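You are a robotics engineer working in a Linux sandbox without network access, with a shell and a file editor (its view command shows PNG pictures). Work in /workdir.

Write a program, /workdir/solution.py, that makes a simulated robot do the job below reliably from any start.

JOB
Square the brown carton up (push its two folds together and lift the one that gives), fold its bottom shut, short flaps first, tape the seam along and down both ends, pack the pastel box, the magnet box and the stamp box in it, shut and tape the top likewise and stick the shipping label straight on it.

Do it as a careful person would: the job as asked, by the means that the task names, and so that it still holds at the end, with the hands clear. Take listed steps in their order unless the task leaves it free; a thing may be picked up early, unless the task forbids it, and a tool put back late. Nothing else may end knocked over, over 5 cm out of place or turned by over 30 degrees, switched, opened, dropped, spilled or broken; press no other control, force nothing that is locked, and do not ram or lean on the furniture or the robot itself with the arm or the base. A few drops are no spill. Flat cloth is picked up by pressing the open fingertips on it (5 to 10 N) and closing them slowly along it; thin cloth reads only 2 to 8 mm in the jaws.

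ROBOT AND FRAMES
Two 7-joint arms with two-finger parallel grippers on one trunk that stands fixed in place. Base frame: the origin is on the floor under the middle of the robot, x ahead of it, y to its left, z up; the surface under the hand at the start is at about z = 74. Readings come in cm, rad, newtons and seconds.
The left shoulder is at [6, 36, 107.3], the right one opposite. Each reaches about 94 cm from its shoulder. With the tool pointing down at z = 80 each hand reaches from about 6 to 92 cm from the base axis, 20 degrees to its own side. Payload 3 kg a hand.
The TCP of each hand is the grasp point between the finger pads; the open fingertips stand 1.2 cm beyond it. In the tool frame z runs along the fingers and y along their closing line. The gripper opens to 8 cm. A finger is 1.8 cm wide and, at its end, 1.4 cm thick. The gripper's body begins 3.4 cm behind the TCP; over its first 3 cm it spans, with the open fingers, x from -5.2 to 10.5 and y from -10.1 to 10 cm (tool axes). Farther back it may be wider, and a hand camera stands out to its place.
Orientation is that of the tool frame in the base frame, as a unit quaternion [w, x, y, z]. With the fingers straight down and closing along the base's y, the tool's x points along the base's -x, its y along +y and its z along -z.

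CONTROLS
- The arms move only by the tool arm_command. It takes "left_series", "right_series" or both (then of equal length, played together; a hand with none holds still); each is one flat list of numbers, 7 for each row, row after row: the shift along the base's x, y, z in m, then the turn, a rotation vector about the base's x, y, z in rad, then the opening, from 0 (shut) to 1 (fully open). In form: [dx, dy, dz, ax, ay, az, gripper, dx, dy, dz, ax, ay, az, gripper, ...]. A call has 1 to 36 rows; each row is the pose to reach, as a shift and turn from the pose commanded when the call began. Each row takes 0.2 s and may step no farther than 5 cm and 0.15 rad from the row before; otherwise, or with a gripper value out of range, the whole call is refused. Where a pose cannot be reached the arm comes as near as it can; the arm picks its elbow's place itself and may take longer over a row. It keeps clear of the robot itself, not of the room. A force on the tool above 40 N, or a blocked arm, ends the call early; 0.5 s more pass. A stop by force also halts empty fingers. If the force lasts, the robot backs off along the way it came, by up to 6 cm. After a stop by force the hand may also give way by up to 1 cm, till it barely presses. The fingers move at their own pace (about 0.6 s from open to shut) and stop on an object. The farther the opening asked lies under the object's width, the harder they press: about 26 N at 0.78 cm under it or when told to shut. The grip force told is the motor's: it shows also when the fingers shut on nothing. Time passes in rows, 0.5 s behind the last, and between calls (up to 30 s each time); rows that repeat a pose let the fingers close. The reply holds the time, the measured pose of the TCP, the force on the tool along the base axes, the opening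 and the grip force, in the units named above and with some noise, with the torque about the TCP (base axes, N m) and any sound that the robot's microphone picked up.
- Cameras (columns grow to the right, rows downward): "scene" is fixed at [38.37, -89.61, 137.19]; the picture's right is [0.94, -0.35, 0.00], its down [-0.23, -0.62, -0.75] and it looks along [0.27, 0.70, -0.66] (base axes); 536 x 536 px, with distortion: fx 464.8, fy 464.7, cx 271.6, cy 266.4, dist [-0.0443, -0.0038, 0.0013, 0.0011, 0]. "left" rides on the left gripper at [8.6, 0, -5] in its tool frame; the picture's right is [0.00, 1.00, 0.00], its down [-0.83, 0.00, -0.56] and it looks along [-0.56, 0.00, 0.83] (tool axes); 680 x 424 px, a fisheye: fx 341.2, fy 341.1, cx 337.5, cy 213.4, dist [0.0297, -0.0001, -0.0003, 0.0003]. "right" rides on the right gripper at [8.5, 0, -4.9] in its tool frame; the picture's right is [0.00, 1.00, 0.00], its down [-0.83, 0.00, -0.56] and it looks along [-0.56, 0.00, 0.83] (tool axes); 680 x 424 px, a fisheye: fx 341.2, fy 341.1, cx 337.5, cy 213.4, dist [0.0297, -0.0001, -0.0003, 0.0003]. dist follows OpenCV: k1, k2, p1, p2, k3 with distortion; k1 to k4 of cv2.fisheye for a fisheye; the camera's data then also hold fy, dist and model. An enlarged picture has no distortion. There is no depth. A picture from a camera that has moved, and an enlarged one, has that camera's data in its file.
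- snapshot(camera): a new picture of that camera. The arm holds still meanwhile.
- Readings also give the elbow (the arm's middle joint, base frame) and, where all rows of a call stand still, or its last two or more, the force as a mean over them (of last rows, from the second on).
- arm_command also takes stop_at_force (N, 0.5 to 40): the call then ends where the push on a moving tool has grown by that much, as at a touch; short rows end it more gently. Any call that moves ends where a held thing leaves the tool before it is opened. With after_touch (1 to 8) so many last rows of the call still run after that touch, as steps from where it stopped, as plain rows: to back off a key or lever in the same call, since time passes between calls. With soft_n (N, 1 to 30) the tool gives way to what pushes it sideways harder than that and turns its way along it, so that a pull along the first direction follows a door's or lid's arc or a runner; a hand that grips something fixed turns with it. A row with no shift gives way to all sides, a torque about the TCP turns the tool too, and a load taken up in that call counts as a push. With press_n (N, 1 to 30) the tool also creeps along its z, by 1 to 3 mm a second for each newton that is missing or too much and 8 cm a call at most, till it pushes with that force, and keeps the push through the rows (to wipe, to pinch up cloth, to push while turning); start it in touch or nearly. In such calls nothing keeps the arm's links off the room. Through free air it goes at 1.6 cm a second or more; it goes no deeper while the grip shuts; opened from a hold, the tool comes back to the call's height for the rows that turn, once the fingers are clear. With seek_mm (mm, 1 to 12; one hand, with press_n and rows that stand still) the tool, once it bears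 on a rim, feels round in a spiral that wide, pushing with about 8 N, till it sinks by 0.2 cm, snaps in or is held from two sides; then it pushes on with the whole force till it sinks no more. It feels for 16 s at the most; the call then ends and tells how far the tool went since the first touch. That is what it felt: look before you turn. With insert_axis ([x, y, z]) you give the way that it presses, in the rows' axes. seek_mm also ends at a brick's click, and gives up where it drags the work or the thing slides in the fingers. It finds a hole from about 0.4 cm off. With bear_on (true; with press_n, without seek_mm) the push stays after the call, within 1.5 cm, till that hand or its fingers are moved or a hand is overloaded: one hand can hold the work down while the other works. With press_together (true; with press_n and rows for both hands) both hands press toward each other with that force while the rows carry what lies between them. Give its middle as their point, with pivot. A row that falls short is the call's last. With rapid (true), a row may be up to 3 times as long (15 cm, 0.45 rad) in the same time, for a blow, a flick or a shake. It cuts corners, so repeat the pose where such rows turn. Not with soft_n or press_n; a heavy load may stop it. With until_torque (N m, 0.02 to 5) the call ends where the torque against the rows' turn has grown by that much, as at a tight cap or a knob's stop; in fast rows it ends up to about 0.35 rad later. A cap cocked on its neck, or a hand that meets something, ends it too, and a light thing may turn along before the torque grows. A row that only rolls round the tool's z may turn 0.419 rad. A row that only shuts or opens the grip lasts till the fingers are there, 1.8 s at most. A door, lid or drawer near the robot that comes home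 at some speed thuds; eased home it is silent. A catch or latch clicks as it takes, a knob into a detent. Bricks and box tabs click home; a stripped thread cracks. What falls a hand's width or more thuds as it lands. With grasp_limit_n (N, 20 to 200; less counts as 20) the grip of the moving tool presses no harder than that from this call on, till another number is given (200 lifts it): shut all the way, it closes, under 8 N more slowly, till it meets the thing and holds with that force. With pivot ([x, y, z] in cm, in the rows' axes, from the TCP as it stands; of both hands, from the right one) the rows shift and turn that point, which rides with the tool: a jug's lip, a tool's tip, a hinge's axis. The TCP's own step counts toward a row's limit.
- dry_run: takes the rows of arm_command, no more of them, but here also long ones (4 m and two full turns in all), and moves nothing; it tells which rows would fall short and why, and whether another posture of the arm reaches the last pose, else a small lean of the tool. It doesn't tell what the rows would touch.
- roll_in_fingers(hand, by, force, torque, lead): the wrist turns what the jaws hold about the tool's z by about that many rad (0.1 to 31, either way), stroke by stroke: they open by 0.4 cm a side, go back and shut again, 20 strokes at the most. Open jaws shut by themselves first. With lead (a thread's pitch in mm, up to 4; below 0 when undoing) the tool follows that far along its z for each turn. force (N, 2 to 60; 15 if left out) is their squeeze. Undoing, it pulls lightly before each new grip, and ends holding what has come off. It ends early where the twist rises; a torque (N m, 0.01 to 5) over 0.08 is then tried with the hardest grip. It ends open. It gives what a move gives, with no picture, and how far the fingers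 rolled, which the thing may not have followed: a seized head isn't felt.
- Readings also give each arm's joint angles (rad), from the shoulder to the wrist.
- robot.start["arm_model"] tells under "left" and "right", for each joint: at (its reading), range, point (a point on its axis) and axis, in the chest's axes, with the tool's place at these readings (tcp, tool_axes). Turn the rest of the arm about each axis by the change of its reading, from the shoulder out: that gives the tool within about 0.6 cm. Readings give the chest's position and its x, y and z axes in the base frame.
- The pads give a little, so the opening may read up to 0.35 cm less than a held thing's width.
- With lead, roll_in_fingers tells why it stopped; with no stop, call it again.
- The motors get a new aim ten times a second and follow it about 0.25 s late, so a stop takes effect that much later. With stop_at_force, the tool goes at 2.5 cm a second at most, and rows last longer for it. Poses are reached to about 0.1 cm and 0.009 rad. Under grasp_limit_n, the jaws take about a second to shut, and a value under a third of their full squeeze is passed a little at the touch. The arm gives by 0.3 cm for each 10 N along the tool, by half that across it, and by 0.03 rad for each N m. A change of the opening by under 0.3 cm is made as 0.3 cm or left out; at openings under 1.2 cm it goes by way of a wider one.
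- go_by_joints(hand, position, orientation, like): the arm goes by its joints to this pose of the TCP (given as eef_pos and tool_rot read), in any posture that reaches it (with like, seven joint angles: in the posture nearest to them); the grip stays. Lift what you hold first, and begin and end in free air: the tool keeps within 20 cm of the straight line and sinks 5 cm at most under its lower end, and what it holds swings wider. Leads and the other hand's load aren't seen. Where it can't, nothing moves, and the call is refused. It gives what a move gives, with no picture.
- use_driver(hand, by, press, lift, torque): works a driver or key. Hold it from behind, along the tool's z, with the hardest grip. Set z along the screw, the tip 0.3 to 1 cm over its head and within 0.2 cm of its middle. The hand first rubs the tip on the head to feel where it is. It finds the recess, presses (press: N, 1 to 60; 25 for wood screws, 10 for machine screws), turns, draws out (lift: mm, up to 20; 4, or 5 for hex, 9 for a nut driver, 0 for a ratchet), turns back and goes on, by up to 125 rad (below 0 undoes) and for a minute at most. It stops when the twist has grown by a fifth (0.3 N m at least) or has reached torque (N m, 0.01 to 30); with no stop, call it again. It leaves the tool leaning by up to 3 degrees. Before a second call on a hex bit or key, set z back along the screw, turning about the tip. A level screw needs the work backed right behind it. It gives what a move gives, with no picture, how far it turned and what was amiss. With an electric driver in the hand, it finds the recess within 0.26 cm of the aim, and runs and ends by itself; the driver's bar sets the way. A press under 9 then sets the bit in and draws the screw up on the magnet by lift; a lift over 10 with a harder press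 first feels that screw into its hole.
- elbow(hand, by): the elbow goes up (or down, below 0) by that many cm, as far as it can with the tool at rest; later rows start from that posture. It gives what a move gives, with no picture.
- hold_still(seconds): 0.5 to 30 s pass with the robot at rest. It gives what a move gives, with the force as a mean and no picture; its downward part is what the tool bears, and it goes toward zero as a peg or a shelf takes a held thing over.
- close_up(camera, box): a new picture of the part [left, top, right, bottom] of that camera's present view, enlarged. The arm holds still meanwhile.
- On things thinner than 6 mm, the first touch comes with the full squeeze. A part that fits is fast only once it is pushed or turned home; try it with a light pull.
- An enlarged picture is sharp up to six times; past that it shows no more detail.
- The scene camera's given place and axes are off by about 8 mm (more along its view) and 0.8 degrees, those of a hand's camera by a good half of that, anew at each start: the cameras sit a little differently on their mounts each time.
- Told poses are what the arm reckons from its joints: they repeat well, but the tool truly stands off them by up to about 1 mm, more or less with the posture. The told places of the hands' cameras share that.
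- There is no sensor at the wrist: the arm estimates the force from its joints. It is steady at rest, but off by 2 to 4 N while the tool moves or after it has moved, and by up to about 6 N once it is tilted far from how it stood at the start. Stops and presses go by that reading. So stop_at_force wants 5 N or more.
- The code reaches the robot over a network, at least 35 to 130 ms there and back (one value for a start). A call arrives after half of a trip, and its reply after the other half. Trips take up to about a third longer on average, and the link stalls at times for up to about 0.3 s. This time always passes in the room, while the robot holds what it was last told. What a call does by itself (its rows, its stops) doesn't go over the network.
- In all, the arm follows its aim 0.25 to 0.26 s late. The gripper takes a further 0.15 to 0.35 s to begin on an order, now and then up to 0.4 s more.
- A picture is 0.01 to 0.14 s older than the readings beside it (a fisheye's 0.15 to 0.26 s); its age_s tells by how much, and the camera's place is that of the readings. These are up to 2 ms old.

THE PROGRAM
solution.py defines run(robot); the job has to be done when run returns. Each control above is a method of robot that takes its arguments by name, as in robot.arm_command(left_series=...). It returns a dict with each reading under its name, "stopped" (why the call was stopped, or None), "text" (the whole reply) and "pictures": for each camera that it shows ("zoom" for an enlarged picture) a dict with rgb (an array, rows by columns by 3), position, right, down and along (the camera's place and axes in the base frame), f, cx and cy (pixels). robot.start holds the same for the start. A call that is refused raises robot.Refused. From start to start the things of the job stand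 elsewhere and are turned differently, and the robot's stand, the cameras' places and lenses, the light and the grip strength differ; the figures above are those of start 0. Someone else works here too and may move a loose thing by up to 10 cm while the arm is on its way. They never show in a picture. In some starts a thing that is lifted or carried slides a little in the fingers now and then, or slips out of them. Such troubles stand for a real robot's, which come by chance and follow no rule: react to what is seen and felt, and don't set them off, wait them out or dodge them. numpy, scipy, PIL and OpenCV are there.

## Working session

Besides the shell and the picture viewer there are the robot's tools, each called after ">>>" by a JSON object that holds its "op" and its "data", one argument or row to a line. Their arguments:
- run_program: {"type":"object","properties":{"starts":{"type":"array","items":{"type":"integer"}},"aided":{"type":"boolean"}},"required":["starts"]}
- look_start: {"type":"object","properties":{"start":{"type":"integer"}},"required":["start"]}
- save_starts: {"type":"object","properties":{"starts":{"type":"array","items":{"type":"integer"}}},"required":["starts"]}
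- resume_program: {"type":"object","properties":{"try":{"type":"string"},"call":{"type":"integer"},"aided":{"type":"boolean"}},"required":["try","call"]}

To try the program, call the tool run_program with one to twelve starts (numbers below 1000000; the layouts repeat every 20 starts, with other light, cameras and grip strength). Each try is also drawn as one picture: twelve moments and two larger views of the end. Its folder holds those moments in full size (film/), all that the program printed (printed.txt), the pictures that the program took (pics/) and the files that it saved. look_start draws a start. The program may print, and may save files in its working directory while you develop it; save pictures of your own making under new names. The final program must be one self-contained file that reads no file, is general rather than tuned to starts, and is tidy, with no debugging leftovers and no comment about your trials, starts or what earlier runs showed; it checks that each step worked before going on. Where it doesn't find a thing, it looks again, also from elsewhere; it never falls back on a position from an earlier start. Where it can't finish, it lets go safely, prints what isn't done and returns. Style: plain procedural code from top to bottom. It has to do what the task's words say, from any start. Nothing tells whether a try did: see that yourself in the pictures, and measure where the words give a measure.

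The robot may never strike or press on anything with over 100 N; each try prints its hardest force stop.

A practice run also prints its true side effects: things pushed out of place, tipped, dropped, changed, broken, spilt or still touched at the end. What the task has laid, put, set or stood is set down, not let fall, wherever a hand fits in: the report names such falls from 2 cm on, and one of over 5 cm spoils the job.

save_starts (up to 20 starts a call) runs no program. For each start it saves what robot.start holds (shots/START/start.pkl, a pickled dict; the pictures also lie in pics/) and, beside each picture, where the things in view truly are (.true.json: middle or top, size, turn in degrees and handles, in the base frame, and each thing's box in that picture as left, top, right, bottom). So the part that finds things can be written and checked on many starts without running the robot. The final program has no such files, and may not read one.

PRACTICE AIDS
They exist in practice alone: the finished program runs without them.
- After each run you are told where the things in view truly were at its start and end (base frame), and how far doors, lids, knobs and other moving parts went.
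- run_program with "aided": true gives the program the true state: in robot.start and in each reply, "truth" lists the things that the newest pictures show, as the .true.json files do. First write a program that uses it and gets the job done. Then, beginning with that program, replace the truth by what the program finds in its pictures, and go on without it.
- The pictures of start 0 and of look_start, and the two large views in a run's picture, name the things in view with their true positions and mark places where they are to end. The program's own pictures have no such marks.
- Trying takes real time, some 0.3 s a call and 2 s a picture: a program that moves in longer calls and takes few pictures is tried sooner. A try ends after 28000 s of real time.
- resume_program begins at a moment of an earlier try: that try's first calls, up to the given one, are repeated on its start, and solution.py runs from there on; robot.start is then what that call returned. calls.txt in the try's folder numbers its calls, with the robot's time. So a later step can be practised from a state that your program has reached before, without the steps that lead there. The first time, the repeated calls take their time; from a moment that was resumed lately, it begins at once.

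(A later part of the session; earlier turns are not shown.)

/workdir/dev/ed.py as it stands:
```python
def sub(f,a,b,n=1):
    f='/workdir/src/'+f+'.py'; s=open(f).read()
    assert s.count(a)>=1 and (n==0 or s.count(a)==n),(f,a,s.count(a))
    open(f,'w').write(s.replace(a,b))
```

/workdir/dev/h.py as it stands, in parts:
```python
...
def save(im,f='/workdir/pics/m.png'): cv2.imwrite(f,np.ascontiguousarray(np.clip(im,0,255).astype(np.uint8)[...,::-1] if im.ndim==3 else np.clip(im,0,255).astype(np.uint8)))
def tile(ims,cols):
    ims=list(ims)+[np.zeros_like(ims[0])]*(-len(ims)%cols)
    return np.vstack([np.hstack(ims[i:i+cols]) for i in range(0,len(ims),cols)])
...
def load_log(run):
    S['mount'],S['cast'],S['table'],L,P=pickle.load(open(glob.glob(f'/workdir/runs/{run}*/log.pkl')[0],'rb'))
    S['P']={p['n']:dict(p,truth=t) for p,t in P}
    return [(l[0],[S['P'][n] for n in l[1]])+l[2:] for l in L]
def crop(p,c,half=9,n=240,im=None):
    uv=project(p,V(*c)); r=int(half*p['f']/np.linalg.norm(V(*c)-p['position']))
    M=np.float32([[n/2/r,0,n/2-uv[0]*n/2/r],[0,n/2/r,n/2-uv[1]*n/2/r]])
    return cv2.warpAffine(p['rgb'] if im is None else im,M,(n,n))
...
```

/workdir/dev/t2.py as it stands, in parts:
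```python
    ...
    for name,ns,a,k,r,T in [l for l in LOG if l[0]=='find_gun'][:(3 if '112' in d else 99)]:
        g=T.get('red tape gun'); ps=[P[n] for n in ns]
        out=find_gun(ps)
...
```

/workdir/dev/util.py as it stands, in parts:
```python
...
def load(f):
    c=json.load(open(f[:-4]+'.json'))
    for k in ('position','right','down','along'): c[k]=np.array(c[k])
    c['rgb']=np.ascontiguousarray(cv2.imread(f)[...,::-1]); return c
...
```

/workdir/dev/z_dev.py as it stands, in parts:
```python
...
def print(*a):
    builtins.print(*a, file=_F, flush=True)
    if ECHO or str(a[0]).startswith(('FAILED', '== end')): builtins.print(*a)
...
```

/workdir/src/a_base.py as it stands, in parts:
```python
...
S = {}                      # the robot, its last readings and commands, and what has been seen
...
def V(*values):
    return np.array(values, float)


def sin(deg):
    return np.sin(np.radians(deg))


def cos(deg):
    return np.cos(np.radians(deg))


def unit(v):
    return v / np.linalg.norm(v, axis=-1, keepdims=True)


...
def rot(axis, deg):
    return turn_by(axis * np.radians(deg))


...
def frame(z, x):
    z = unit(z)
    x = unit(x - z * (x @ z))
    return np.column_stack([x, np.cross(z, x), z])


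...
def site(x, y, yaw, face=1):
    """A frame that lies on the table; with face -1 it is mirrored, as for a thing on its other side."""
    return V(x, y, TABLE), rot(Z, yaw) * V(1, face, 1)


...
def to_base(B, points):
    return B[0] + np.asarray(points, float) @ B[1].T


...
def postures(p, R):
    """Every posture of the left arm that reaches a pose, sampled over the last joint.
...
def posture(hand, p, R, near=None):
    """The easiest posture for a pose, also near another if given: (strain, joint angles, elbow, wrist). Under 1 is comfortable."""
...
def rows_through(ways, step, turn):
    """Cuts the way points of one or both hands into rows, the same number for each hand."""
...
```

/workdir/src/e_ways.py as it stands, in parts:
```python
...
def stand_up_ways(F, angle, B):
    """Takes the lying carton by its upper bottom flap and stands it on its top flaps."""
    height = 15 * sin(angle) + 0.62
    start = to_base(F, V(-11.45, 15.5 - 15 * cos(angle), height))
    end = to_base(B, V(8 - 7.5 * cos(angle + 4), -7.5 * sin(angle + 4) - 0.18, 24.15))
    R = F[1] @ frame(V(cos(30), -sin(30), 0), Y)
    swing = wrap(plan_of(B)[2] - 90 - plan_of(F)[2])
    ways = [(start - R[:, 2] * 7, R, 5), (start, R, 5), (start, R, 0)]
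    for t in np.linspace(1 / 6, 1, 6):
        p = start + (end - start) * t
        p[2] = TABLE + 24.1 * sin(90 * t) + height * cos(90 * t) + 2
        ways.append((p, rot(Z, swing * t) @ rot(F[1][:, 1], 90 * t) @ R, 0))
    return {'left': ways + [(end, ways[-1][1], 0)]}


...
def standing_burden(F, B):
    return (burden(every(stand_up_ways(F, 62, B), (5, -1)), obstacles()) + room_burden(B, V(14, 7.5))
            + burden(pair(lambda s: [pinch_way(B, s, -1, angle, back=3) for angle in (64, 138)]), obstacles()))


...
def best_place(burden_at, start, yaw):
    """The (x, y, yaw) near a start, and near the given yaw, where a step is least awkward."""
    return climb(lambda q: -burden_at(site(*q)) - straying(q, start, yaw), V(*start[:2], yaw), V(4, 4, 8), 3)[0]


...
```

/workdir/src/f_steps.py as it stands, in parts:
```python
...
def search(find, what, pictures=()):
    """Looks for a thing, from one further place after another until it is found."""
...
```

```bash
cd /workdir; cat runs/08[28]*/log.txt | grep -o "OOR.*" | sed 's/[0-9][0-9.]*/N/g' | sort | uniq -c | sort -rn | cut -c1-230 | head -12; grep -h "#68 " runs/088_start118/log.txt; sed -n 66,70p runs/088_start118/calls.txt | cut -c1-200; sed -n '/^def fly/,/^def wait/p' src/a_base.py; sed -n '/^def postures/,/^def note/p' src/a_base.py; sed -n '/^def tips_at/,/^def /p' src/a_base.py;  sed -n '/^def evidence/,/^def /p' src/b_see.py
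```

```text
    159 OOR: row N (row N: the arm is stretched; short by N cm and N rad)
      8 OOR: row N (row N: the arm would meet the other arm; short by N cm and N rad)
      6 OOR: row N (row N: joint N at its end (N is at the shoulder); short by N cm and N rad)
      4 OOR: row N (row N: joint N, N at its end (N is at the shoulder); short by N cm and N rad)
      2 OOR: row N (row N: the arm is stretched; short by N cm and N rad) | heard: rip
      1 OOR: row N (row N: the arm is stretched; short by N cm and N rad) | stopped in row N (right hand): the force on the tool passed its limit at N N 
   #68 arm_co L[56.8,-14.5,103.6]F[1,1,1]w0.3 left hand OOR: row 13 (row 13: joint 6 at its end (1 is at the shoulder); short by 0.4 cm and 0.035 rad)
66 116.1 s arm_command
67 116.9 s arm_command
68 120.2 s arm_command
def fly(hand, way, then=None, anyhow=True):
    """Goes through free air to a way point, in a posture that also suits the next one; tells whether it got there.

    Where the arm finds no way into that posture, it goes straight or, without anyhow, stays.
    """
    p, R = way[:2]
    q = posture(hand, p, R, then and posture(hand, *then[:2])[1])[1]
    need(q is not None, 'the %s hand cannot reach %s' % (hand, np.round(p)))
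    if np.abs(q - S['read'][hand + '_joint angles']).max() > 0.7:
        try:
            reply = note(S['robot'].go_by_joints(hand=hand, position=p.tolist(), like=q.tolist(),
                                                 orientation=np.roll(Rotation.from_matrix(R).as_quat(), 1).tolist()))
            need(settle_aim(hand, p, R, reply), 'the %s arm met something on its way' % hand)
        except S['robot'].Refused:
            if not anyhow:
                return False
    return go(hand, way)


def wait(seconds):
def postures(p, R):
    """Every posture of the left arm that reaches a pose, sampled over the last joint.

    Returns the joint angles and the places of elbow and wrist, counted from the shoulder.
    """
    q7 = np.linspace(JOINT_LOW[6], JOINT_HIGH[6], 200)
    c, s = np.cos(q7)[:, None], np.sin(q7)[:, None]
    x6, y6 = c * R[:, 0] + s * R[:, 1], c * R[:, 1] - s * R[:, 0]
    wrist = p + 8.8 * x6 - 20.7 * R[:, 2] - SHOULDER
    upper, fore = np.hypot(8.25, 31.6), np.hypot(8.25, 38.4)
    with np.errstate(invalid='ignore'):
        bend = np.arccos(((wrist ** 2).sum(1) - upper ** 2 - fore ** 2) / (2 * upper * fore))
        q4 = bend + np.arctan2(8.25, 31.6) + np.arctan2(8.25, 38.4)
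        c4, s4 = np.cos(q4)[:, None], np.sin(q4)[:, None]
        across, along = 8.25 * c4 - 31.6 * s4 - 8.25, 8.25 * s4 + 31.6 * c4 + 38.4
        wx, wz = (wrist * x6).sum(1), wrist @ R[:, 2]
        spread = np.arccos(along[:, 0] / np.hypot(wx, wz))
    found = []
    for k in (1, -1):
        t = np.arctan2(wx, wz) + k * spread
        z4 = np.sin(t)[:, None] * x6 + np.cos(t)[:, None] * R[:, 2]
        x4 = (wrist - along * z4) / across
        y4 = np.cross(z4, x4)
        x3, z3 = c4 * x4 + s4 * z4, c4 * z4 - s4 * x4
        q5 = np.arctan2((y6 * x4).sum(1), (y6 * y4).sum(1))
        for m in (1, -1):
            q = [np.arctan2(-m * z3[:, 1], m * z3[:, 0]), m * np.arccos(np.clip(z3[:, 2], -1, 1)),
                 np.arctan2(-m * y4[:, 2], -m * x3[:, 2]), q4, q5, (1 - t) % (2 * np.pi) - 1, q7]
            found.append(np.column_stack(q + [8.25 * x3 + 31.6 * z3, wrist]))
    found = np.vstack(found)
    found = found[np.all((found[:, :7] > JOINT_LOW) & (found[:, :7] < JOINT_HIGH), 1)]
    return found[:, :7], found[:, 7:10], found[:, 10:]


def posture(hand, p, R, near=None):
    """The easiest posture for a pose, also near another if given: (strain, joint angles, elbow, wrist). Under 1 is comfortable."""
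    m = MIRROR if hand == 'right' else np.ones(3)
    q, elbow, wrist = postures(p * m, R * np.outer(m, m))
    if not len(q):
        return 20 + abs(np.linalg.norm(p * m - 20.7 * R[:, 2] * m - SHOULDER) - 50), None, None, None
    n = unit(wrist)
    out, up = unit(elbow - n * (elbow * n).sum(1)[:, None]), unit(Z - n * n[:, 2:])
    swing = np.arccos(np.clip((out * up).sum(1), -1, 1))
    room = np.minimum(q - JOINT_LOW, JOINT_HIGH - q).min(1)
    strain = (swing ** 2 + 0.11 * q[:, 4] ** 2 + 0.1 * q[:, 2] ** 2
              + (np.maximum(0, 0.3 - room) / 0.2) ** 2 + (np.maximum(0, 0.9 - q[:, 3]) / 0.2) ** 2)
    i = np.argmin(strain if near is None else strain + 0.3 * ((q - near) ** 2).sum(1))
    return float(strain[i]), q[i], (SHOULDER + elbow[i]) * m, (SHOULDER + wrist[i]) * m


# ---------------------------------------------------------------- moving

def note(reply):
def tips_at(B, point, R, opening=None):
    """The way point that puts the fingertips at a point of the frame B."""
    return way_in(B, point - R[:, 2] * TIP, R, opening)


def raised(way, by):
def evidence(picture, kind):
    """For each pixel, from -1 to 1, how much it looks like a kind of surface."""
    rg, gb, level = colours(picture)
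    brown = rg - 0.55 * gb

    def all_of(*tests):
        return np.clip(np.min(tests, 0), -1, 1)

    def any_of(*tests):
        return np.max(tests, 0)

    def wood():
        return all_of((-0.042 - brown) / 0.02, (gb - 0.25) / 0.08, (0.75 - gb) / 0.1, (rg + 0.05) / 0.04)

    def cardboard():
        return all_of((brown + 0.042) / 0.02, (gb - 0.2) / 0.08, (0.25 - brown) / 0.08)

    def tape():
        return all_of((gb - 0.65) / 0.15, (rg - 0.3) / 0.08, (0.8 - rg) / 0.1)

    def white(share):
        lit = np.percentile(level[::4, ::4], 80)
        return all_of((0.22 - np.abs(gb)) / 0.08, (0.2 - np.abs(rg)) / 0.08, (level / lit - share) / 0.1)

    kinds = {'wood': wood, 'tape': tape, 'cardboard': cardboard,
             'table': lambda: any_of(wood(), all_of((level - 220) / 15, (gb - 0.08) / 0.05)),
             'carton': lambda: any_of(cardboard(), tape()),
             'red': lambda: all_of((brown - 0.25) / 0.15, (rg - 0.35) / 0.1, (0.45 - np.abs(gb)) / 0.1),
             'thing': lambda: -any_of(all_of((gb - 0.22) / 0.1, (0.8 - gb) / 0.12, (rg + 0.03) / 0.08), cardboard()),
             'card': lambda: white(0.62),
             'label': lambda: white(0.72),
             'dark': lambda: all_of((0.1 - gb) / 0.1, (0.1 - rg) / 0.1, (rg + 0.35) / 0.1, (125 - level) / 20),
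             'teal': lambda: all_of((-0.25 - rg) / 0.12, (0.3 - np.abs(gb)) / 0.1),
             'yellow': lambda: all_of((-0.2 - brown) / 0.06, (gb - 0.54) / 0.1, (0.27 - np.abs(rg)) / 0.05),
             'purple': lambda: all_of((-0.15 - gb) / 0.12, (rg - 0.08) / 0.08)}
    return (kinds[kind]() * free_view(picture)).astype(np.float32)


def table_grid(step, z=TABLE):
```

```bash
cd /workdir/dev; grep -n "JOINT_LOW, JOINT_HIGH =\|^JOINT" ../src/a_base.py; grep -h -A1 "^== 2" ../runs/08[28]*/log.txt | grep best_place | awk '{print $3}' | tr '\n' ' '; cat > e7.py <<'E'
exec(open('h.py').read())
import re
for run in ['088_start118','088_start117','088_start102','088_start111']:
    st=pickle.load(open(f'/workdir/runs/{run}/state2.pkl','rb')); S.update(st)
    g=eval(re.search(r'== 2.*\n.*best_place: (.*)',open(f'/workdir/runs/{run}/log.txt').read()).group(1))
    print(run,np.round(S['carton'],1),g)
    for w in stand_up_ways(site(*S['carton']),S['angle'],site(*g))['left'][2:-1]:
        s,q,_,_=posture('left',*w[:2]); print('  ',np.round(w[0]),round(s,2),np.round(q,2))
E
python3 e7.py
```

```text
115:JOINT_LOW = V(-2.86, -1.73, -2.86, 0.1, -2.86, -0.58, -3.65)
116:JOINT_HIGH = V(2.86, 1.73, 2.86, 3.04, 2.86, 3.12, 2.08)
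[58.0,-24.0,80.0] [57.0,-27.0,82.0] [56.0,-22.0,80.0] [56.0,-23.0,80.0] [59.0,-26.0,80.0] [55.0,-24.0,80.0] [56.0,-31.0,84.0] [55.0,-22.0,80.0] [56.0,-25.0,80.0] [62.0,-22.0,80.0] [56.0,-30.0,80.0] [58.0,-21.0,80.0] [56.0,-30.0,82.0] [60.0,-23.0,80.0] [58.0,-24.0,80.0] [56.0,-24.0,80.0] [57.0,-23.0,80.0] [59.0,-25.0,80.0] [55.0,-23.0,80.0] [55.0,-22.0,82.0] [58.0,-26.0,80.0] [56.0,-21.0,80.0] 088_start118 [ 55.1 -17.1  -2.7] [56.0, -21.0, 80.0]
   [44. -9. 88.] 0.85 [ 1.58  0.56 -0.54  2.41 -2.58  1.22  1.68]
   [ 47. -10.  95.] 1.68 [ 0.98  0.25 -0.09  2.31 -2.74  0.79  1.5 ]
   [ 51. -12. 100.] 0.91 [-0.01  0.35  0.83  2.1  -2.6   0.41  1.16]
   [ 54. -13. 103.] 0.0 [ 0.8   0.32 -0.    2.2   0.01 -0.29 -1.12]
   [ 57. -15. 104.] 0.03 [ 0.56  0.35  0.26  1.98  0.41  0.13 -1.46]
   [ 60. -16. 103.] 0.03 [ 0.62  0.47  0.14  1.69  0.48  0.54 -1.43]
   [ 64. -18. 100.] 0.03 [ 0.61  0.71  0.08  1.3   0.51  0.94 -1.35]
088_start117 [ 61.2 -32.9  -0.5] [58.0, -26.0, 80.0]
   [ 50. -25.  88.] 0.7 [ 1.19  0.78 -0.15  1.8  -2.5   1.04  1.33]
   [ 52. -24.  95.] 0.68 [ 1.02  0.6  -0.07  1.75 -2.48  0.62  1.27]
   [ 55. -24. 100.] 0.56 [ 0.82  0.58  0.03  1.59 -2.25  0.23  1.04]
   [ 58. -24. 103.] 0.02 [ 1.04  0.58 -0.2   1.77  0.01 -0.11 -0.97]
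   [ 60. -23. 104.] 0.01 [ 0.78  0.58  0.07  1.6   0.25  0.25 -1.23]
   [ 63. -23. 103.] 0.02 [ 0.71  0.69  0.08  1.34  0.39  0.64 -1.29]
   [ 66. -23. 100.] 0.03 [ 0.66  0.95  0.06  0.9   0.46  1.07 -1.23]
088_start102 [ 59.5 -25.8   0.9] [58.0, -24.0, 80.0]
   [ 48. -18.  88.] 0.71 [ 1.23  0.65 -0.19  2.06 -2.52  1.15  1.42]
   [ 51. -18.  95.] 0.72 [ 1.01  0.45 -0.08  1.99 -2.55  0.7   1.36]
   [ 54. -19. 100.] 0.64 [ 0.68  0.45  0.16  1.8  -2.41  0.3   1.16]
   [ 57. -19. 103.] 0.01 [ 1.    0.48 -0.17  1.95  0.1  -0.18 -1.09]
   [ 60. -20. 104.] 0.01 [ 0.7   0.49  0.13  1.75  0.28  0.19 -1.29]
   [ 63. -20. 103.] 0.02 [ 0.68  0.61  0.09  1.47  0.44  0.6  -1.35]
   [ 66. -21. 100.] 0.03 [ 0.66  0.87  0.02  1.03  0.51  1.04 -1.29]
088_start111 [ 52.8 -19.7   0.2] [55.0, -22.0, 82.0]
   [ 41. -12.  88.] 0.7 [ 1.29  0.51 -0.17  2.37 -2.5   1.3   1.48]
   [ 45. -13.  95.] 0.73 [ 1.09  0.27 -0.12  2.28 -2.57  0.81  1.42]
   [ 48. -14. 100.] 0.69 [ 0.68  0.25  0.18  2.07 -2.5   0.38  1.3 ]
   [ 52. -15. 103.] 0.02 [ 1.1   0.33 -0.21  2.19  0.25 -0.28 -1.2 ]
   [ 55. -16. 104.] 0.02 [ 0.65  0.35  0.2   1.99  0.27  0.1  -1.26]
   [ 59. -17. 103.] 0.03 [ 0.64  0.46  0.15  1.72  0.45  0.49 -1.35]
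   [ 63. -18. 100.] 0.03 [ 0.66  0.69  0.04  1.34  0.54  0.9  -1.32]
```

```bash
cd /workdir/dev; cat > e7.py <<'E'
exec(open('h.py').read())
import re
def track(ways):
    S['aim']={'left':ways[0][:2]}; S['opening']={'left':0}
    rows=rows_through({'left':ways[1:]},1.0,2)['left']
    q=posture('left',*ways[0][:2])[1]; out=[]
    for p,R,_ in rows:
        Q,el,wr=postures(p,R)
        if not len(Q): break
        n=unit(wr); o,up=unit(el-n*(el*n).sum(1)[:,None]),unit(Z-n*n[:,2:]); sw=np.arccos(np.clip((o*up).sum(1),-1,1))
        i=np.argmin(((Q-q)**2).sum(1)+W*sw**2); d=np.abs(Q[i]-q).max(); q=Q[i]; out.append((*q,d))
    return np.array(out)
def bowed(ways,b):
    w=list(ways)
    for k,t in enumerate(np.linspace(1/6,1,6)): p,R,o=w[k+1]; w[k+1]=(p,rot(Z,b*4*t*(1-t))@R,o)
    return w
for f in sorted(glob.glob('/workdir/runs/08[28]*/state2.pkl')):
    run=f.split('/')[-2]; st=pickle.load(open(f,'rb')); S.update(st)
    g=eval(re.search(r'== 2.*\n.*best_place: (.*)',open(f'/workdir/runs/{run}/log.txt').read()).group(1))
    ways=stand_up_ways(site(*S['carton']),S['angle'],site(*g))['left'][2:-1]
    s=run[-3:]+' '
    for W in (0.3,):
      for b in (-15,0,15):
        T=track(bowed(ways,b)); i=np.argmin(np.abs(T[:,4]+1.3))
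        s+=f'| {b:3} q5end {T[-1,4]:5.2f} q6@ {T[i,5]:5.2f} q6min {T[:,5].min():5.2f} jump {T[:,7].max():.2f} '
    print(s)
E
python3 e7.py
```

```text
102 | -15 q5end  0.06 q6@  0.37 q6min -0.57 jump 2.02 |   0 q5end  0.06 q6@  0.25 q6min -0.58 jump 1.93 |  15 q5end  0.06 q6@  0.24 q6min  0.24 jump 0.40 
104 | -15 q5end  0.09 q6@  0.31 q6min -0.53 jump 1.93 |   0 q5end  0.09 q6@  0.04 q6min -0.02 jump 0.25 |  15 q5end -0.06 q6@  0.48 q6min  0.47 jump 0.25 
105 | -15 q5end  0.05 q6@  0.40 q6min -0.55 jump 1.96 |   0 q5end -0.07 q6@  0.39 q6min -0.58 jump 2.10 |  15 q5end  0.05 q6@  0.13 q6min  0.13 jump 0.15 
107 | -15 q5end  0.00 q6@  0.39 q6min -0.54 jump 2.04 |   0 q5end  0.07 q6@  0.23 q6min -0.58 jump 1.84 |  15 q5end -0.06 q6@  0.52 q6min  0.30 jump 0.41 
108 | -15 q5end  0.21 q6@  0.30 q6min -0.58 jump 2.10 |   0 q5end  0.11 q6@  0.06 q6min  0.04 jump 0.25 |  15 q5end  0.02 q6@  0.43 q6min  0.41 jump 0.22 
109 | -15 q5end -2.85 q6@  1.16 q6min  0.76 jump 0.07 |   0 q5end -0.02 q6@  0.32 q6min -0.58 jump 1.96 |  15 q5end  0.10 q6@  0.14 q6min  0.14 jump 0.20 
110 | -15 q5end  0.25 q6@  0.20 q6min -0.58 jump 1.87 |   0 q5end  0.07 q6@  0.16 q6min  0.14 jump 0.15 |  15 q5end  0.07 q6@  0.46 q6min  0.44 jump 0.28 
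111 | -15 q5end -2.85 q6@  1.25 q6min  0.82 jump 0.07 |   0 q5end -0.05 q6@  0.33 q6min -0.57 jump 1.96 |  15 q5end -0.05 q6@  0.27 q6min  0.24 jump 0.14 
112 | -15 q5end  0.05 q6@  0.34 q6min -0.52 jump 2.02 |   0 q5end  0.05 q6@  0.19 q6min -0.58 jump 1.81 |  15 q5end -0.09 q6@  0.59 q6min  0.37 jump 0.45 
113 | -15 q5end -2.84 q6@  0.99 q6min  0.60 jump 0.06 |   0 q5end  0.12 q6@  0.17 q6min -0.55 jump 1.79 |  15 q5end  0.02 q6@  0.60 q6min  0.30 jump 0.36 
114 | -15 q5end  0.21 q6@  0.24 q6min -0.52 jump 2.02 |   0 q5end  0.11 q6@  0.02 q6min -0.01 jump 0.20 |  15 q5end -0.08 q6@  0.58 q6min  0.44 jump 0.32 
115 | -15 q5end -2.84 q6@  1.20 q6min  0.78 jump 0.06 |   0 q5end -0.00 q6@  0.33 q6min -0.58 jump 1.93 |  15 q5end -0.07 q6@  0.50 q6min  0.20 jump 0.46 
100 | -15 q5end  0.20 q6@  0.28 q6min -0.58 jump 2.04 |   0 q5end  0.11 q6@  0.03 q6min  0.01 jump 0.22 |  15 q5end -0.06 q6@  0.50 q6min  0.49 jump 0.28 
101 | -15 q5end  0.16 q6@  0.34 q6min -0.54 jump 1.99 |   0 q5end  0.09 q6@  0.22 q6min -0.58 jump 1.84 |  15 q5end  0.09 q6@  0.22 q6min  0.22 jump 0.17 
102 | -15 q5end  0.06 q6@  0.35 q6min -0.57 jump 2.02 |   0 q5end  0.06 q6@  0.25 q6min -0.58 jump 1.90 |  15 q5end -0.01 q6@  0.60 q6min  0.32 jump 0.36 
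103 | -15 q5end  0.03 q6@  0.38 q6min -0.57 jump 1.96 |   0 q5end  0.03 q6@  0.27 q6min -0.56 jump 1.87 |  15 q5end  0.15 q6@  0.05 q6min  0.05 jump 0.40 
106 | -15 q5end -2.83 q6@  1.11 q6min  0.86 jump 0.06 |   0 q5end  0.05 q6@  0.29 q6min -0.53 jump 1.96 |  15 q5end  0.12 q6@  0.11 q6min  0.10 jump 0.17 
108 | -15 q5end  0.16 q6@  0.25 q6min -0.57 jump 1.90 |   0 q5end  0.16 q6@  0.03 q6min  0.03 jump 0.21 |  15 q5end -0.01 q6@  0.50 q6min  0.46 jump 0.25 
109 | -15 q5end -2.83 q6@  1.15 q6min  0.82 jump 0.06 |   0 q5end  0.02 q6@  0.32 q6min -0.56 jump 1.96 |  15 q5end  0.14 q6@  0.03 q6min  0.03 jump 0.44 
111 | -15 q5end -0.05 q6@  0.42 q6min -0.56 jump 2.02 |   0 q5end -0.10 q6@  0.32 q6min -0.57 jump 1.90 |  15 q5end -0.05 q6@  0.30 q6min  0.26 jump 0.40 
117 | -15 q5end  0.20 q6@  0.32 q6min -0.58 jump 2.04 |   0 q5end  0.12 q6@ -0.02 q6min -0.07 jump 0.26 |  15 q5end -0.04 q6@  0.53 q6min  0.48 jump 0.24 
118 | -15 q5end -2.86 q6@  1.18 q6min  0.90 jump 0.18 |   0 q5end -0.03 q6@  0.42 q6min -0.56 jump 2.02 |  15 q5end  0.09 q6@  0.00 q6min  0.00 jump 0.17 
```

```bash
cd /workdir/dev; python3 - <<'E'
s=open('e7.py').read()
s=s[:s.index('def bowed')]+'''
W=0.3
def ways_for(F,angle,B,a):
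    height = 15 * sin(angle) + 0.62
    start = to_base(F, V(-11.45, 15.5 - 15 * cos(angle), height))
    w=stand_up_ways(F,angle,B)['left']
    R0=w[0][1]; R=F[1] @ frame(V(cos(a), -sin(a), 0), Y); D=R0.T@R
    return [(p,r@D,o) for p,r,o in w]
seen=set()
for f in sorted(glob.glob('/workdir/runs/08[28]*/state2.pkl')):
    run=f.split('/')[-2]
    if run[-3:] in seen: continue
    seen.add(run[-3:]); st=pickle.load(open(f,'rb')); S.update(st)
    g=eval(re.search(r'== 2.*\\n.*best_place: (.*)',open(f'/workdir/runs/{run}/log.txt').read()).group(1))
    s=run[-3:]+' '
    for a in (30,15,8,0):
        w=ways_for(site(*S['carton']),S['angle'],site(*g),a)
        T=track(w[2:-1]); p,R,_=w[1]
        s+=f"| {a:2} s{posture('left',p-7*R[:,2],R)[0]:4.1f} {posture('left',p,R)[0]:4.1f} {posture('left',*w[-1][:2])[0]:4.1f} q6min {T[:,5].min():5.2f} j {T[:,7].max():.1f} "
    print(s)
'''
open('e7.py','w').write(s)
E
python3 e7.py; sed -n '/^def opening_burden/,/^def /p' ../src/e_ways.py
```

```text
102 | 30 s 0.7  0.7  0.0 q6min -0.58 j 1.9 | 15 s 0.5  0.5  0.7 q6min  0.44 j 0.3 |  8 s 0.4  0.5 51.4 q6min  0.61 j 0.6 |  0 s 0.4  0.4 53.0 q6min  0.86 j 0.3 
104 | 30 s 0.6  0.7  0.0 q6min -0.02 j 0.3 | 15 s 0.4  0.5 50.9 q6min  0.68 j 0.3 |  8 s 0.4  0.4 52.4 q6min  0.78 j 0.2 |  0 s 0.3  0.4 54.1 q6min  0.93 j 0.4 
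105 | 30 s 0.7  0.7  0.0 q6min -0.58 j 2.1 | 15 s 0.5  0.5  0.0 q6min  0.44 j 0.2 |  8 s 0.4  0.5  0.0 q6min  0.56 j 0.7 |  0 s 0.3  0.4  1.2 q6min  0.83 j 0.4 
107 | 30 s 0.6  0.7  0.0 q6min -0.58 j 1.8 | 15 s 0.4  0.5  0.0 q6min  0.50 j 0.4 |  8 s 0.4  0.4  0.0 q6min  0.80 j 0.3 |  0 s 0.3  0.4 50.9 q6min  0.85 j 0.5 
108 | 30 s 0.6  0.6  0.2 q6min  0.04 j 0.3 | 15 s 0.4  0.4 52.1 q6min  0.73 j 0.3 |  8 s 0.4  0.4 53.5 q6min  0.89 j 0.4 |  0 s 0.4  0.3 55.1 q6min  0.87 j 0.3 
109 | 30 s 0.7  0.7  0.0 q6min -0.58 j 2.0 | 15 s 0.5  0.6  0.0 q6min  0.40 j 0.4 |  8 s 0.4  0.5  0.0 q6min  0.35 j 0.4 |  0 s 0.4  0.4 50.9 q6min  0.76 j 0.3 
110 | 30 s 0.6  0.7  0.1 q6min  0.14 j 0.1 | 15 s 0.5  0.5 52.5 q6min  0.64 j 0.2 |  8 s 0.4  0.4 54.1 q6min  0.69 j 0.3 |  0 s 0.3  0.4 56.0 q6min  0.99 j 0.4 
111 | 30 s 0.7  0.7  0.0 q6min -0.57 j 2.0 | 15 s 0.5  0.5  0.0 q6min  0.43 j 0.2 |  8 s 0.4  0.5  0.0 q6min  0.52 j 0.6 |  0 s 0.4  0.4  0.1 q6min  0.75 j 0.3 
112 | 30 s 0.6  0.7  0.0 q6min -0.58 j 1.8 | 15 s 0.5  0.5  0.0 q6min  0.58 j 0.3 |  8 s 0.4  0.4  2.9 q6min  0.78 j 0.2 |  0 s 0.3  0.4 52.3 q6min  0.55 j 0.4 
113 | 30 s 0.7  0.8  0.2 q6min -0.55 j 1.8 | 15 s 0.5  0.6 51.9 q6min  0.42 j 0.4 |  8 s 0.4  0.5 53.2 q6min  0.66 j 0.4 |  0 s 0.4  0.4 54.6 q6min  0.85 j 0.3 
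114 | 30 s 0.7  0.7  0.4 q6min -0.01 j 0.2 | 15 s 0.5  0.5 52.6 q6min  0.34 j 0.3 |  8 s 0.4  0.5 54.1 q6min  0.72 j 0.3 |  0 s 0.4  0.4 55.8 q6min  0.97 j 0.4 
115 | 30 s 0.7  0.7  0.0 q6min -0.58 j 1.9 | 15 s 0.5  0.5  0.0 q6min  0.43 j 0.3 |  8 s 0.4  0.5  0.1 q6min  0.59 j 0.5 |  0 s 0.3  0.4 51.0 q6min  0.84 j 0.4 
100 | 30 s 0.7  0.7  0.1 q6min  0.01 j 0.2 | 15 s 0.5  0.5 52.2 q6min  0.40 j 0.4 |  8 s 0.4  0.4 53.8 q6min  0.76 j 0.4 |  0 s 0.4  0.4 55.6 q6min  0.59 j 0.4 
101 | 30 s 0.7  0.7  0.0 q6min -0.58 j 1.8 | 15 s 0.5  0.5 51.0 q6min  0.43 j 0.4 |  8 s 0.4  0.4 52.3 q6min  0.76 j 0.2 |  0 s 0.3  0.4 53.8 q6min  0.95 j 0.3 
103 | 30 s 0.7  0.7  0.0 q6min -0.56 j 1.9 | 15 s 0.5  0.5  0.0 q6min  0.34 j 0.3 |  8 s 0.4  0.5  0.5 q6min  0.69 j 0.2 |  0 s 0.4  0.4 51.6 q6min  0.85 j 0.4 
106 | 30 s 0.7  0.8  0.0 q6min -0.53 j 2.0 | 15 s 0.5  0.6  0.0 q6min  0.42 j 0.2 |  8 s 0.4  0.5  0.6 q6min  0.53 j 0.5 |  0 s 0.4  0.4 51.6 q6min  0.78 j 0.3 
117 | 30 s 0.7  0.7  0.0 q6min -0.07 j 0.3 | 15 s 0.5  0.5 51.4 q6min  0.46 j 0.4 |  8 s 0.4  0.4 52.8 q6min  0.71 j 0.2 |  0 s 0.4  0.4 54.4 q6min  0.93 j 0.4 
118 | 30 s 0.7  0.9  0.0 q6min -0.56 j 2.0 | 15 s 0.5  0.6  0.0 q6min  0.30 j 0.4 |  8 s 0.4  0.5  0.0 q6min  0.41 j 0.5 |  0 s 0.4  0.4  0.2 q6min  0.71 j 0.8 
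def opening_burden(F):
    return (burden(every(fold_ways(F), (0, 10)), obstacles(), 1.5) + room_burden(F, FLAT, (1,), 4) / 2
            + burden(every(stand_up_ways(F, 62, site(*plan_of(F)[:2], 90)), (0, 2)), obstacles()))


def standing_burden(F, B):
```

```bash
cd /workdir/dev; python3 - <<'E'
from ed import sub
sub('e_ways','R = F[1] @ frame(V(cos(30), -sin(30), 0), Y)\n    swing','R = F[1] @ frame(V(cos(21), -sin(21), 0), Y)\n    swing')
s=open('e7.py').read()
s=s[:s.index('W=0.3')]+'''
W=0.3
seen=set()
for f in sorted(glob.glob('/workdir/runs/08[28]*/state2.pkl')):
    run=f.split('/')[-2]
    if run[-3:] in seen: continue
    seen.add(run[-3:]); st=pickle.load(open(f,'rb')); S.update(st); S['gun']=V(*S['gun'],1)[:4]; S.setdefault('gun rest',S['gun']); S.setdefault('caution',1.7)
    g0=eval(re.search(r'== 2.*\\n.*best_place: (.*)',open(f'/workdir/runs/{run}/log.txt').read()).group(1))
    F=site(*S['carton']); g=best_place(lambda B: standing_burden(F, B), S['carton'], 80)
    w=stand_up_ways(F,S['angle'],site(*g))['left']; T=track(w[2:-1])
    print(run[-3:],g0,np.round(g),'burden %.1f'%standing_burden(F,site(*g)),f"end {posture('left',*w[-1][:2])[0]:4.1f} q6min {T[:,5].min():5.2f} j {T[:,7].max():.1f}")
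'''
open('e7.py','w').write(s)
E
python3 e7.py
```

```text
102 [58.0, -24.0, 80.0] [ 58. -24.  80.] burden 0.0 end  0.0 q6min  0.14 j 0.2
104 [57.0, -27.0, 82.0] [ 56. -27.  80.] burden 0.0 end  0.1 q6min  0.36 j 0.2
105 [56.0, -22.0, 80.0] [ 56. -22.  80.] burden 0.0 end  0.0 q6min  0.17 j 0.4
107 [56.0, -23.0, 80.0] [ 56. -23.  80.] burden 0.0 end  0.0 q6min  0.31 j 0.4
108 [59.0, -26.0, 80.0] [ 59. -26.  84.] burden 0.0 end  0.8 q6min  0.56 j 0.4
109 [55.0, -24.0, 80.0] [ 55. -24.  80.] burden 0.0 end  0.0 q6min  0.08 j 0.2
110 [56.0, -31.0, 84.0] [ 52. -31.  80.] burden 0.0 end  0.2 q6min  0.45 j 0.3
111 [55.0, -22.0, 80.0] [ 55. -22.  80.] burden 0.0 end  0.0 q6min  0.07 j 0.5
112 [56.0, -25.0, 80.0] [ 56. -25.  80.] burden 0.0 end  0.0 q6min  0.29 j 0.4
113 [62.0, -22.0, 80.0] [ 62. -21.  80.] burden 0.0 end  0.6 q6min  0.20 j 0.1
114 [56.0, -30.0, 80.0] [ 57. -30.  88.] burden 0.0 end  0.8 q6min  0.31 j 0.3
115 [58.0, -21.0, 80.0] [ 58. -21.  80.] burden 0.0 end  0.0 q6min  0.05 j 0.2
100 [56.0, -30.0, 82.0] [ 56. -30.  88.] burden 0.0 end  0.6 q6min  0.33 j 0.4
101 [60.0, -23.0, 80.0] [ 60. -23.  80.] burden 0.0 end  0.3 q6min  0.12 j 0.2
103 [56.0, -24.0, 80.0] [ 56. -24.  80.] burden 0.0 end  0.0 q6min  0.15 j 0.2
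106 [57.0, -23.0, 80.0] [ 57. -23.  80.] burden 0.0 end  0.0 q6min  0.08 j 0.4
117 [58.0, -26.0, 80.0] [ 58. -26.  82.] burden 0.0 end  0.5 q6min  0.30 j 0.1
118 [56.0, -21.0, 80.0] [ 56. -21.  80.] burden 0.0 end  0.0 q6min -0.00 j 0.2
```

```bash
cd /workdir/dev; cat > e6.py <<'E'
exec(open('h.py').read())
ims=[]
for f in sorted(glob.glob('/workdir/runs/0[78]*/log.pkl')):
    run=f.split('/')[-2]
    if 'tilt90' not in open(f.replace('.pkl','.txt')).read() and 'tilt 90' not in open(f.replace('.pkl','.txt')).read(): continue
    load_log(run); k=0
    for n,p in S['P'].items():
        t=p['truth'].get('red tape gun')
        if t and t['tilt']>70 and t['centre'][2]<82 and t['n']==n and p['hand']=='right' and k<1:
            print(run,n,t['centre'],t['handles']); k+=1
            im=crop(p,V(*t['centre']),20,300).copy(); cv2.putText(im,run+' '+str(n),(3,14),0,0.5,(255,255,0),1); ims.append(im)
save(tile(ims,3))
E
python3 e6.py | cut -c1-330
```

```text
082_start111 526 [49.3, -57.6, 78.6] [[40.7, -60.4, 75.8]]
088_start100 473 [64.5, -71.8, 78.6] [[56.4, -75.9, 75.8]]
```

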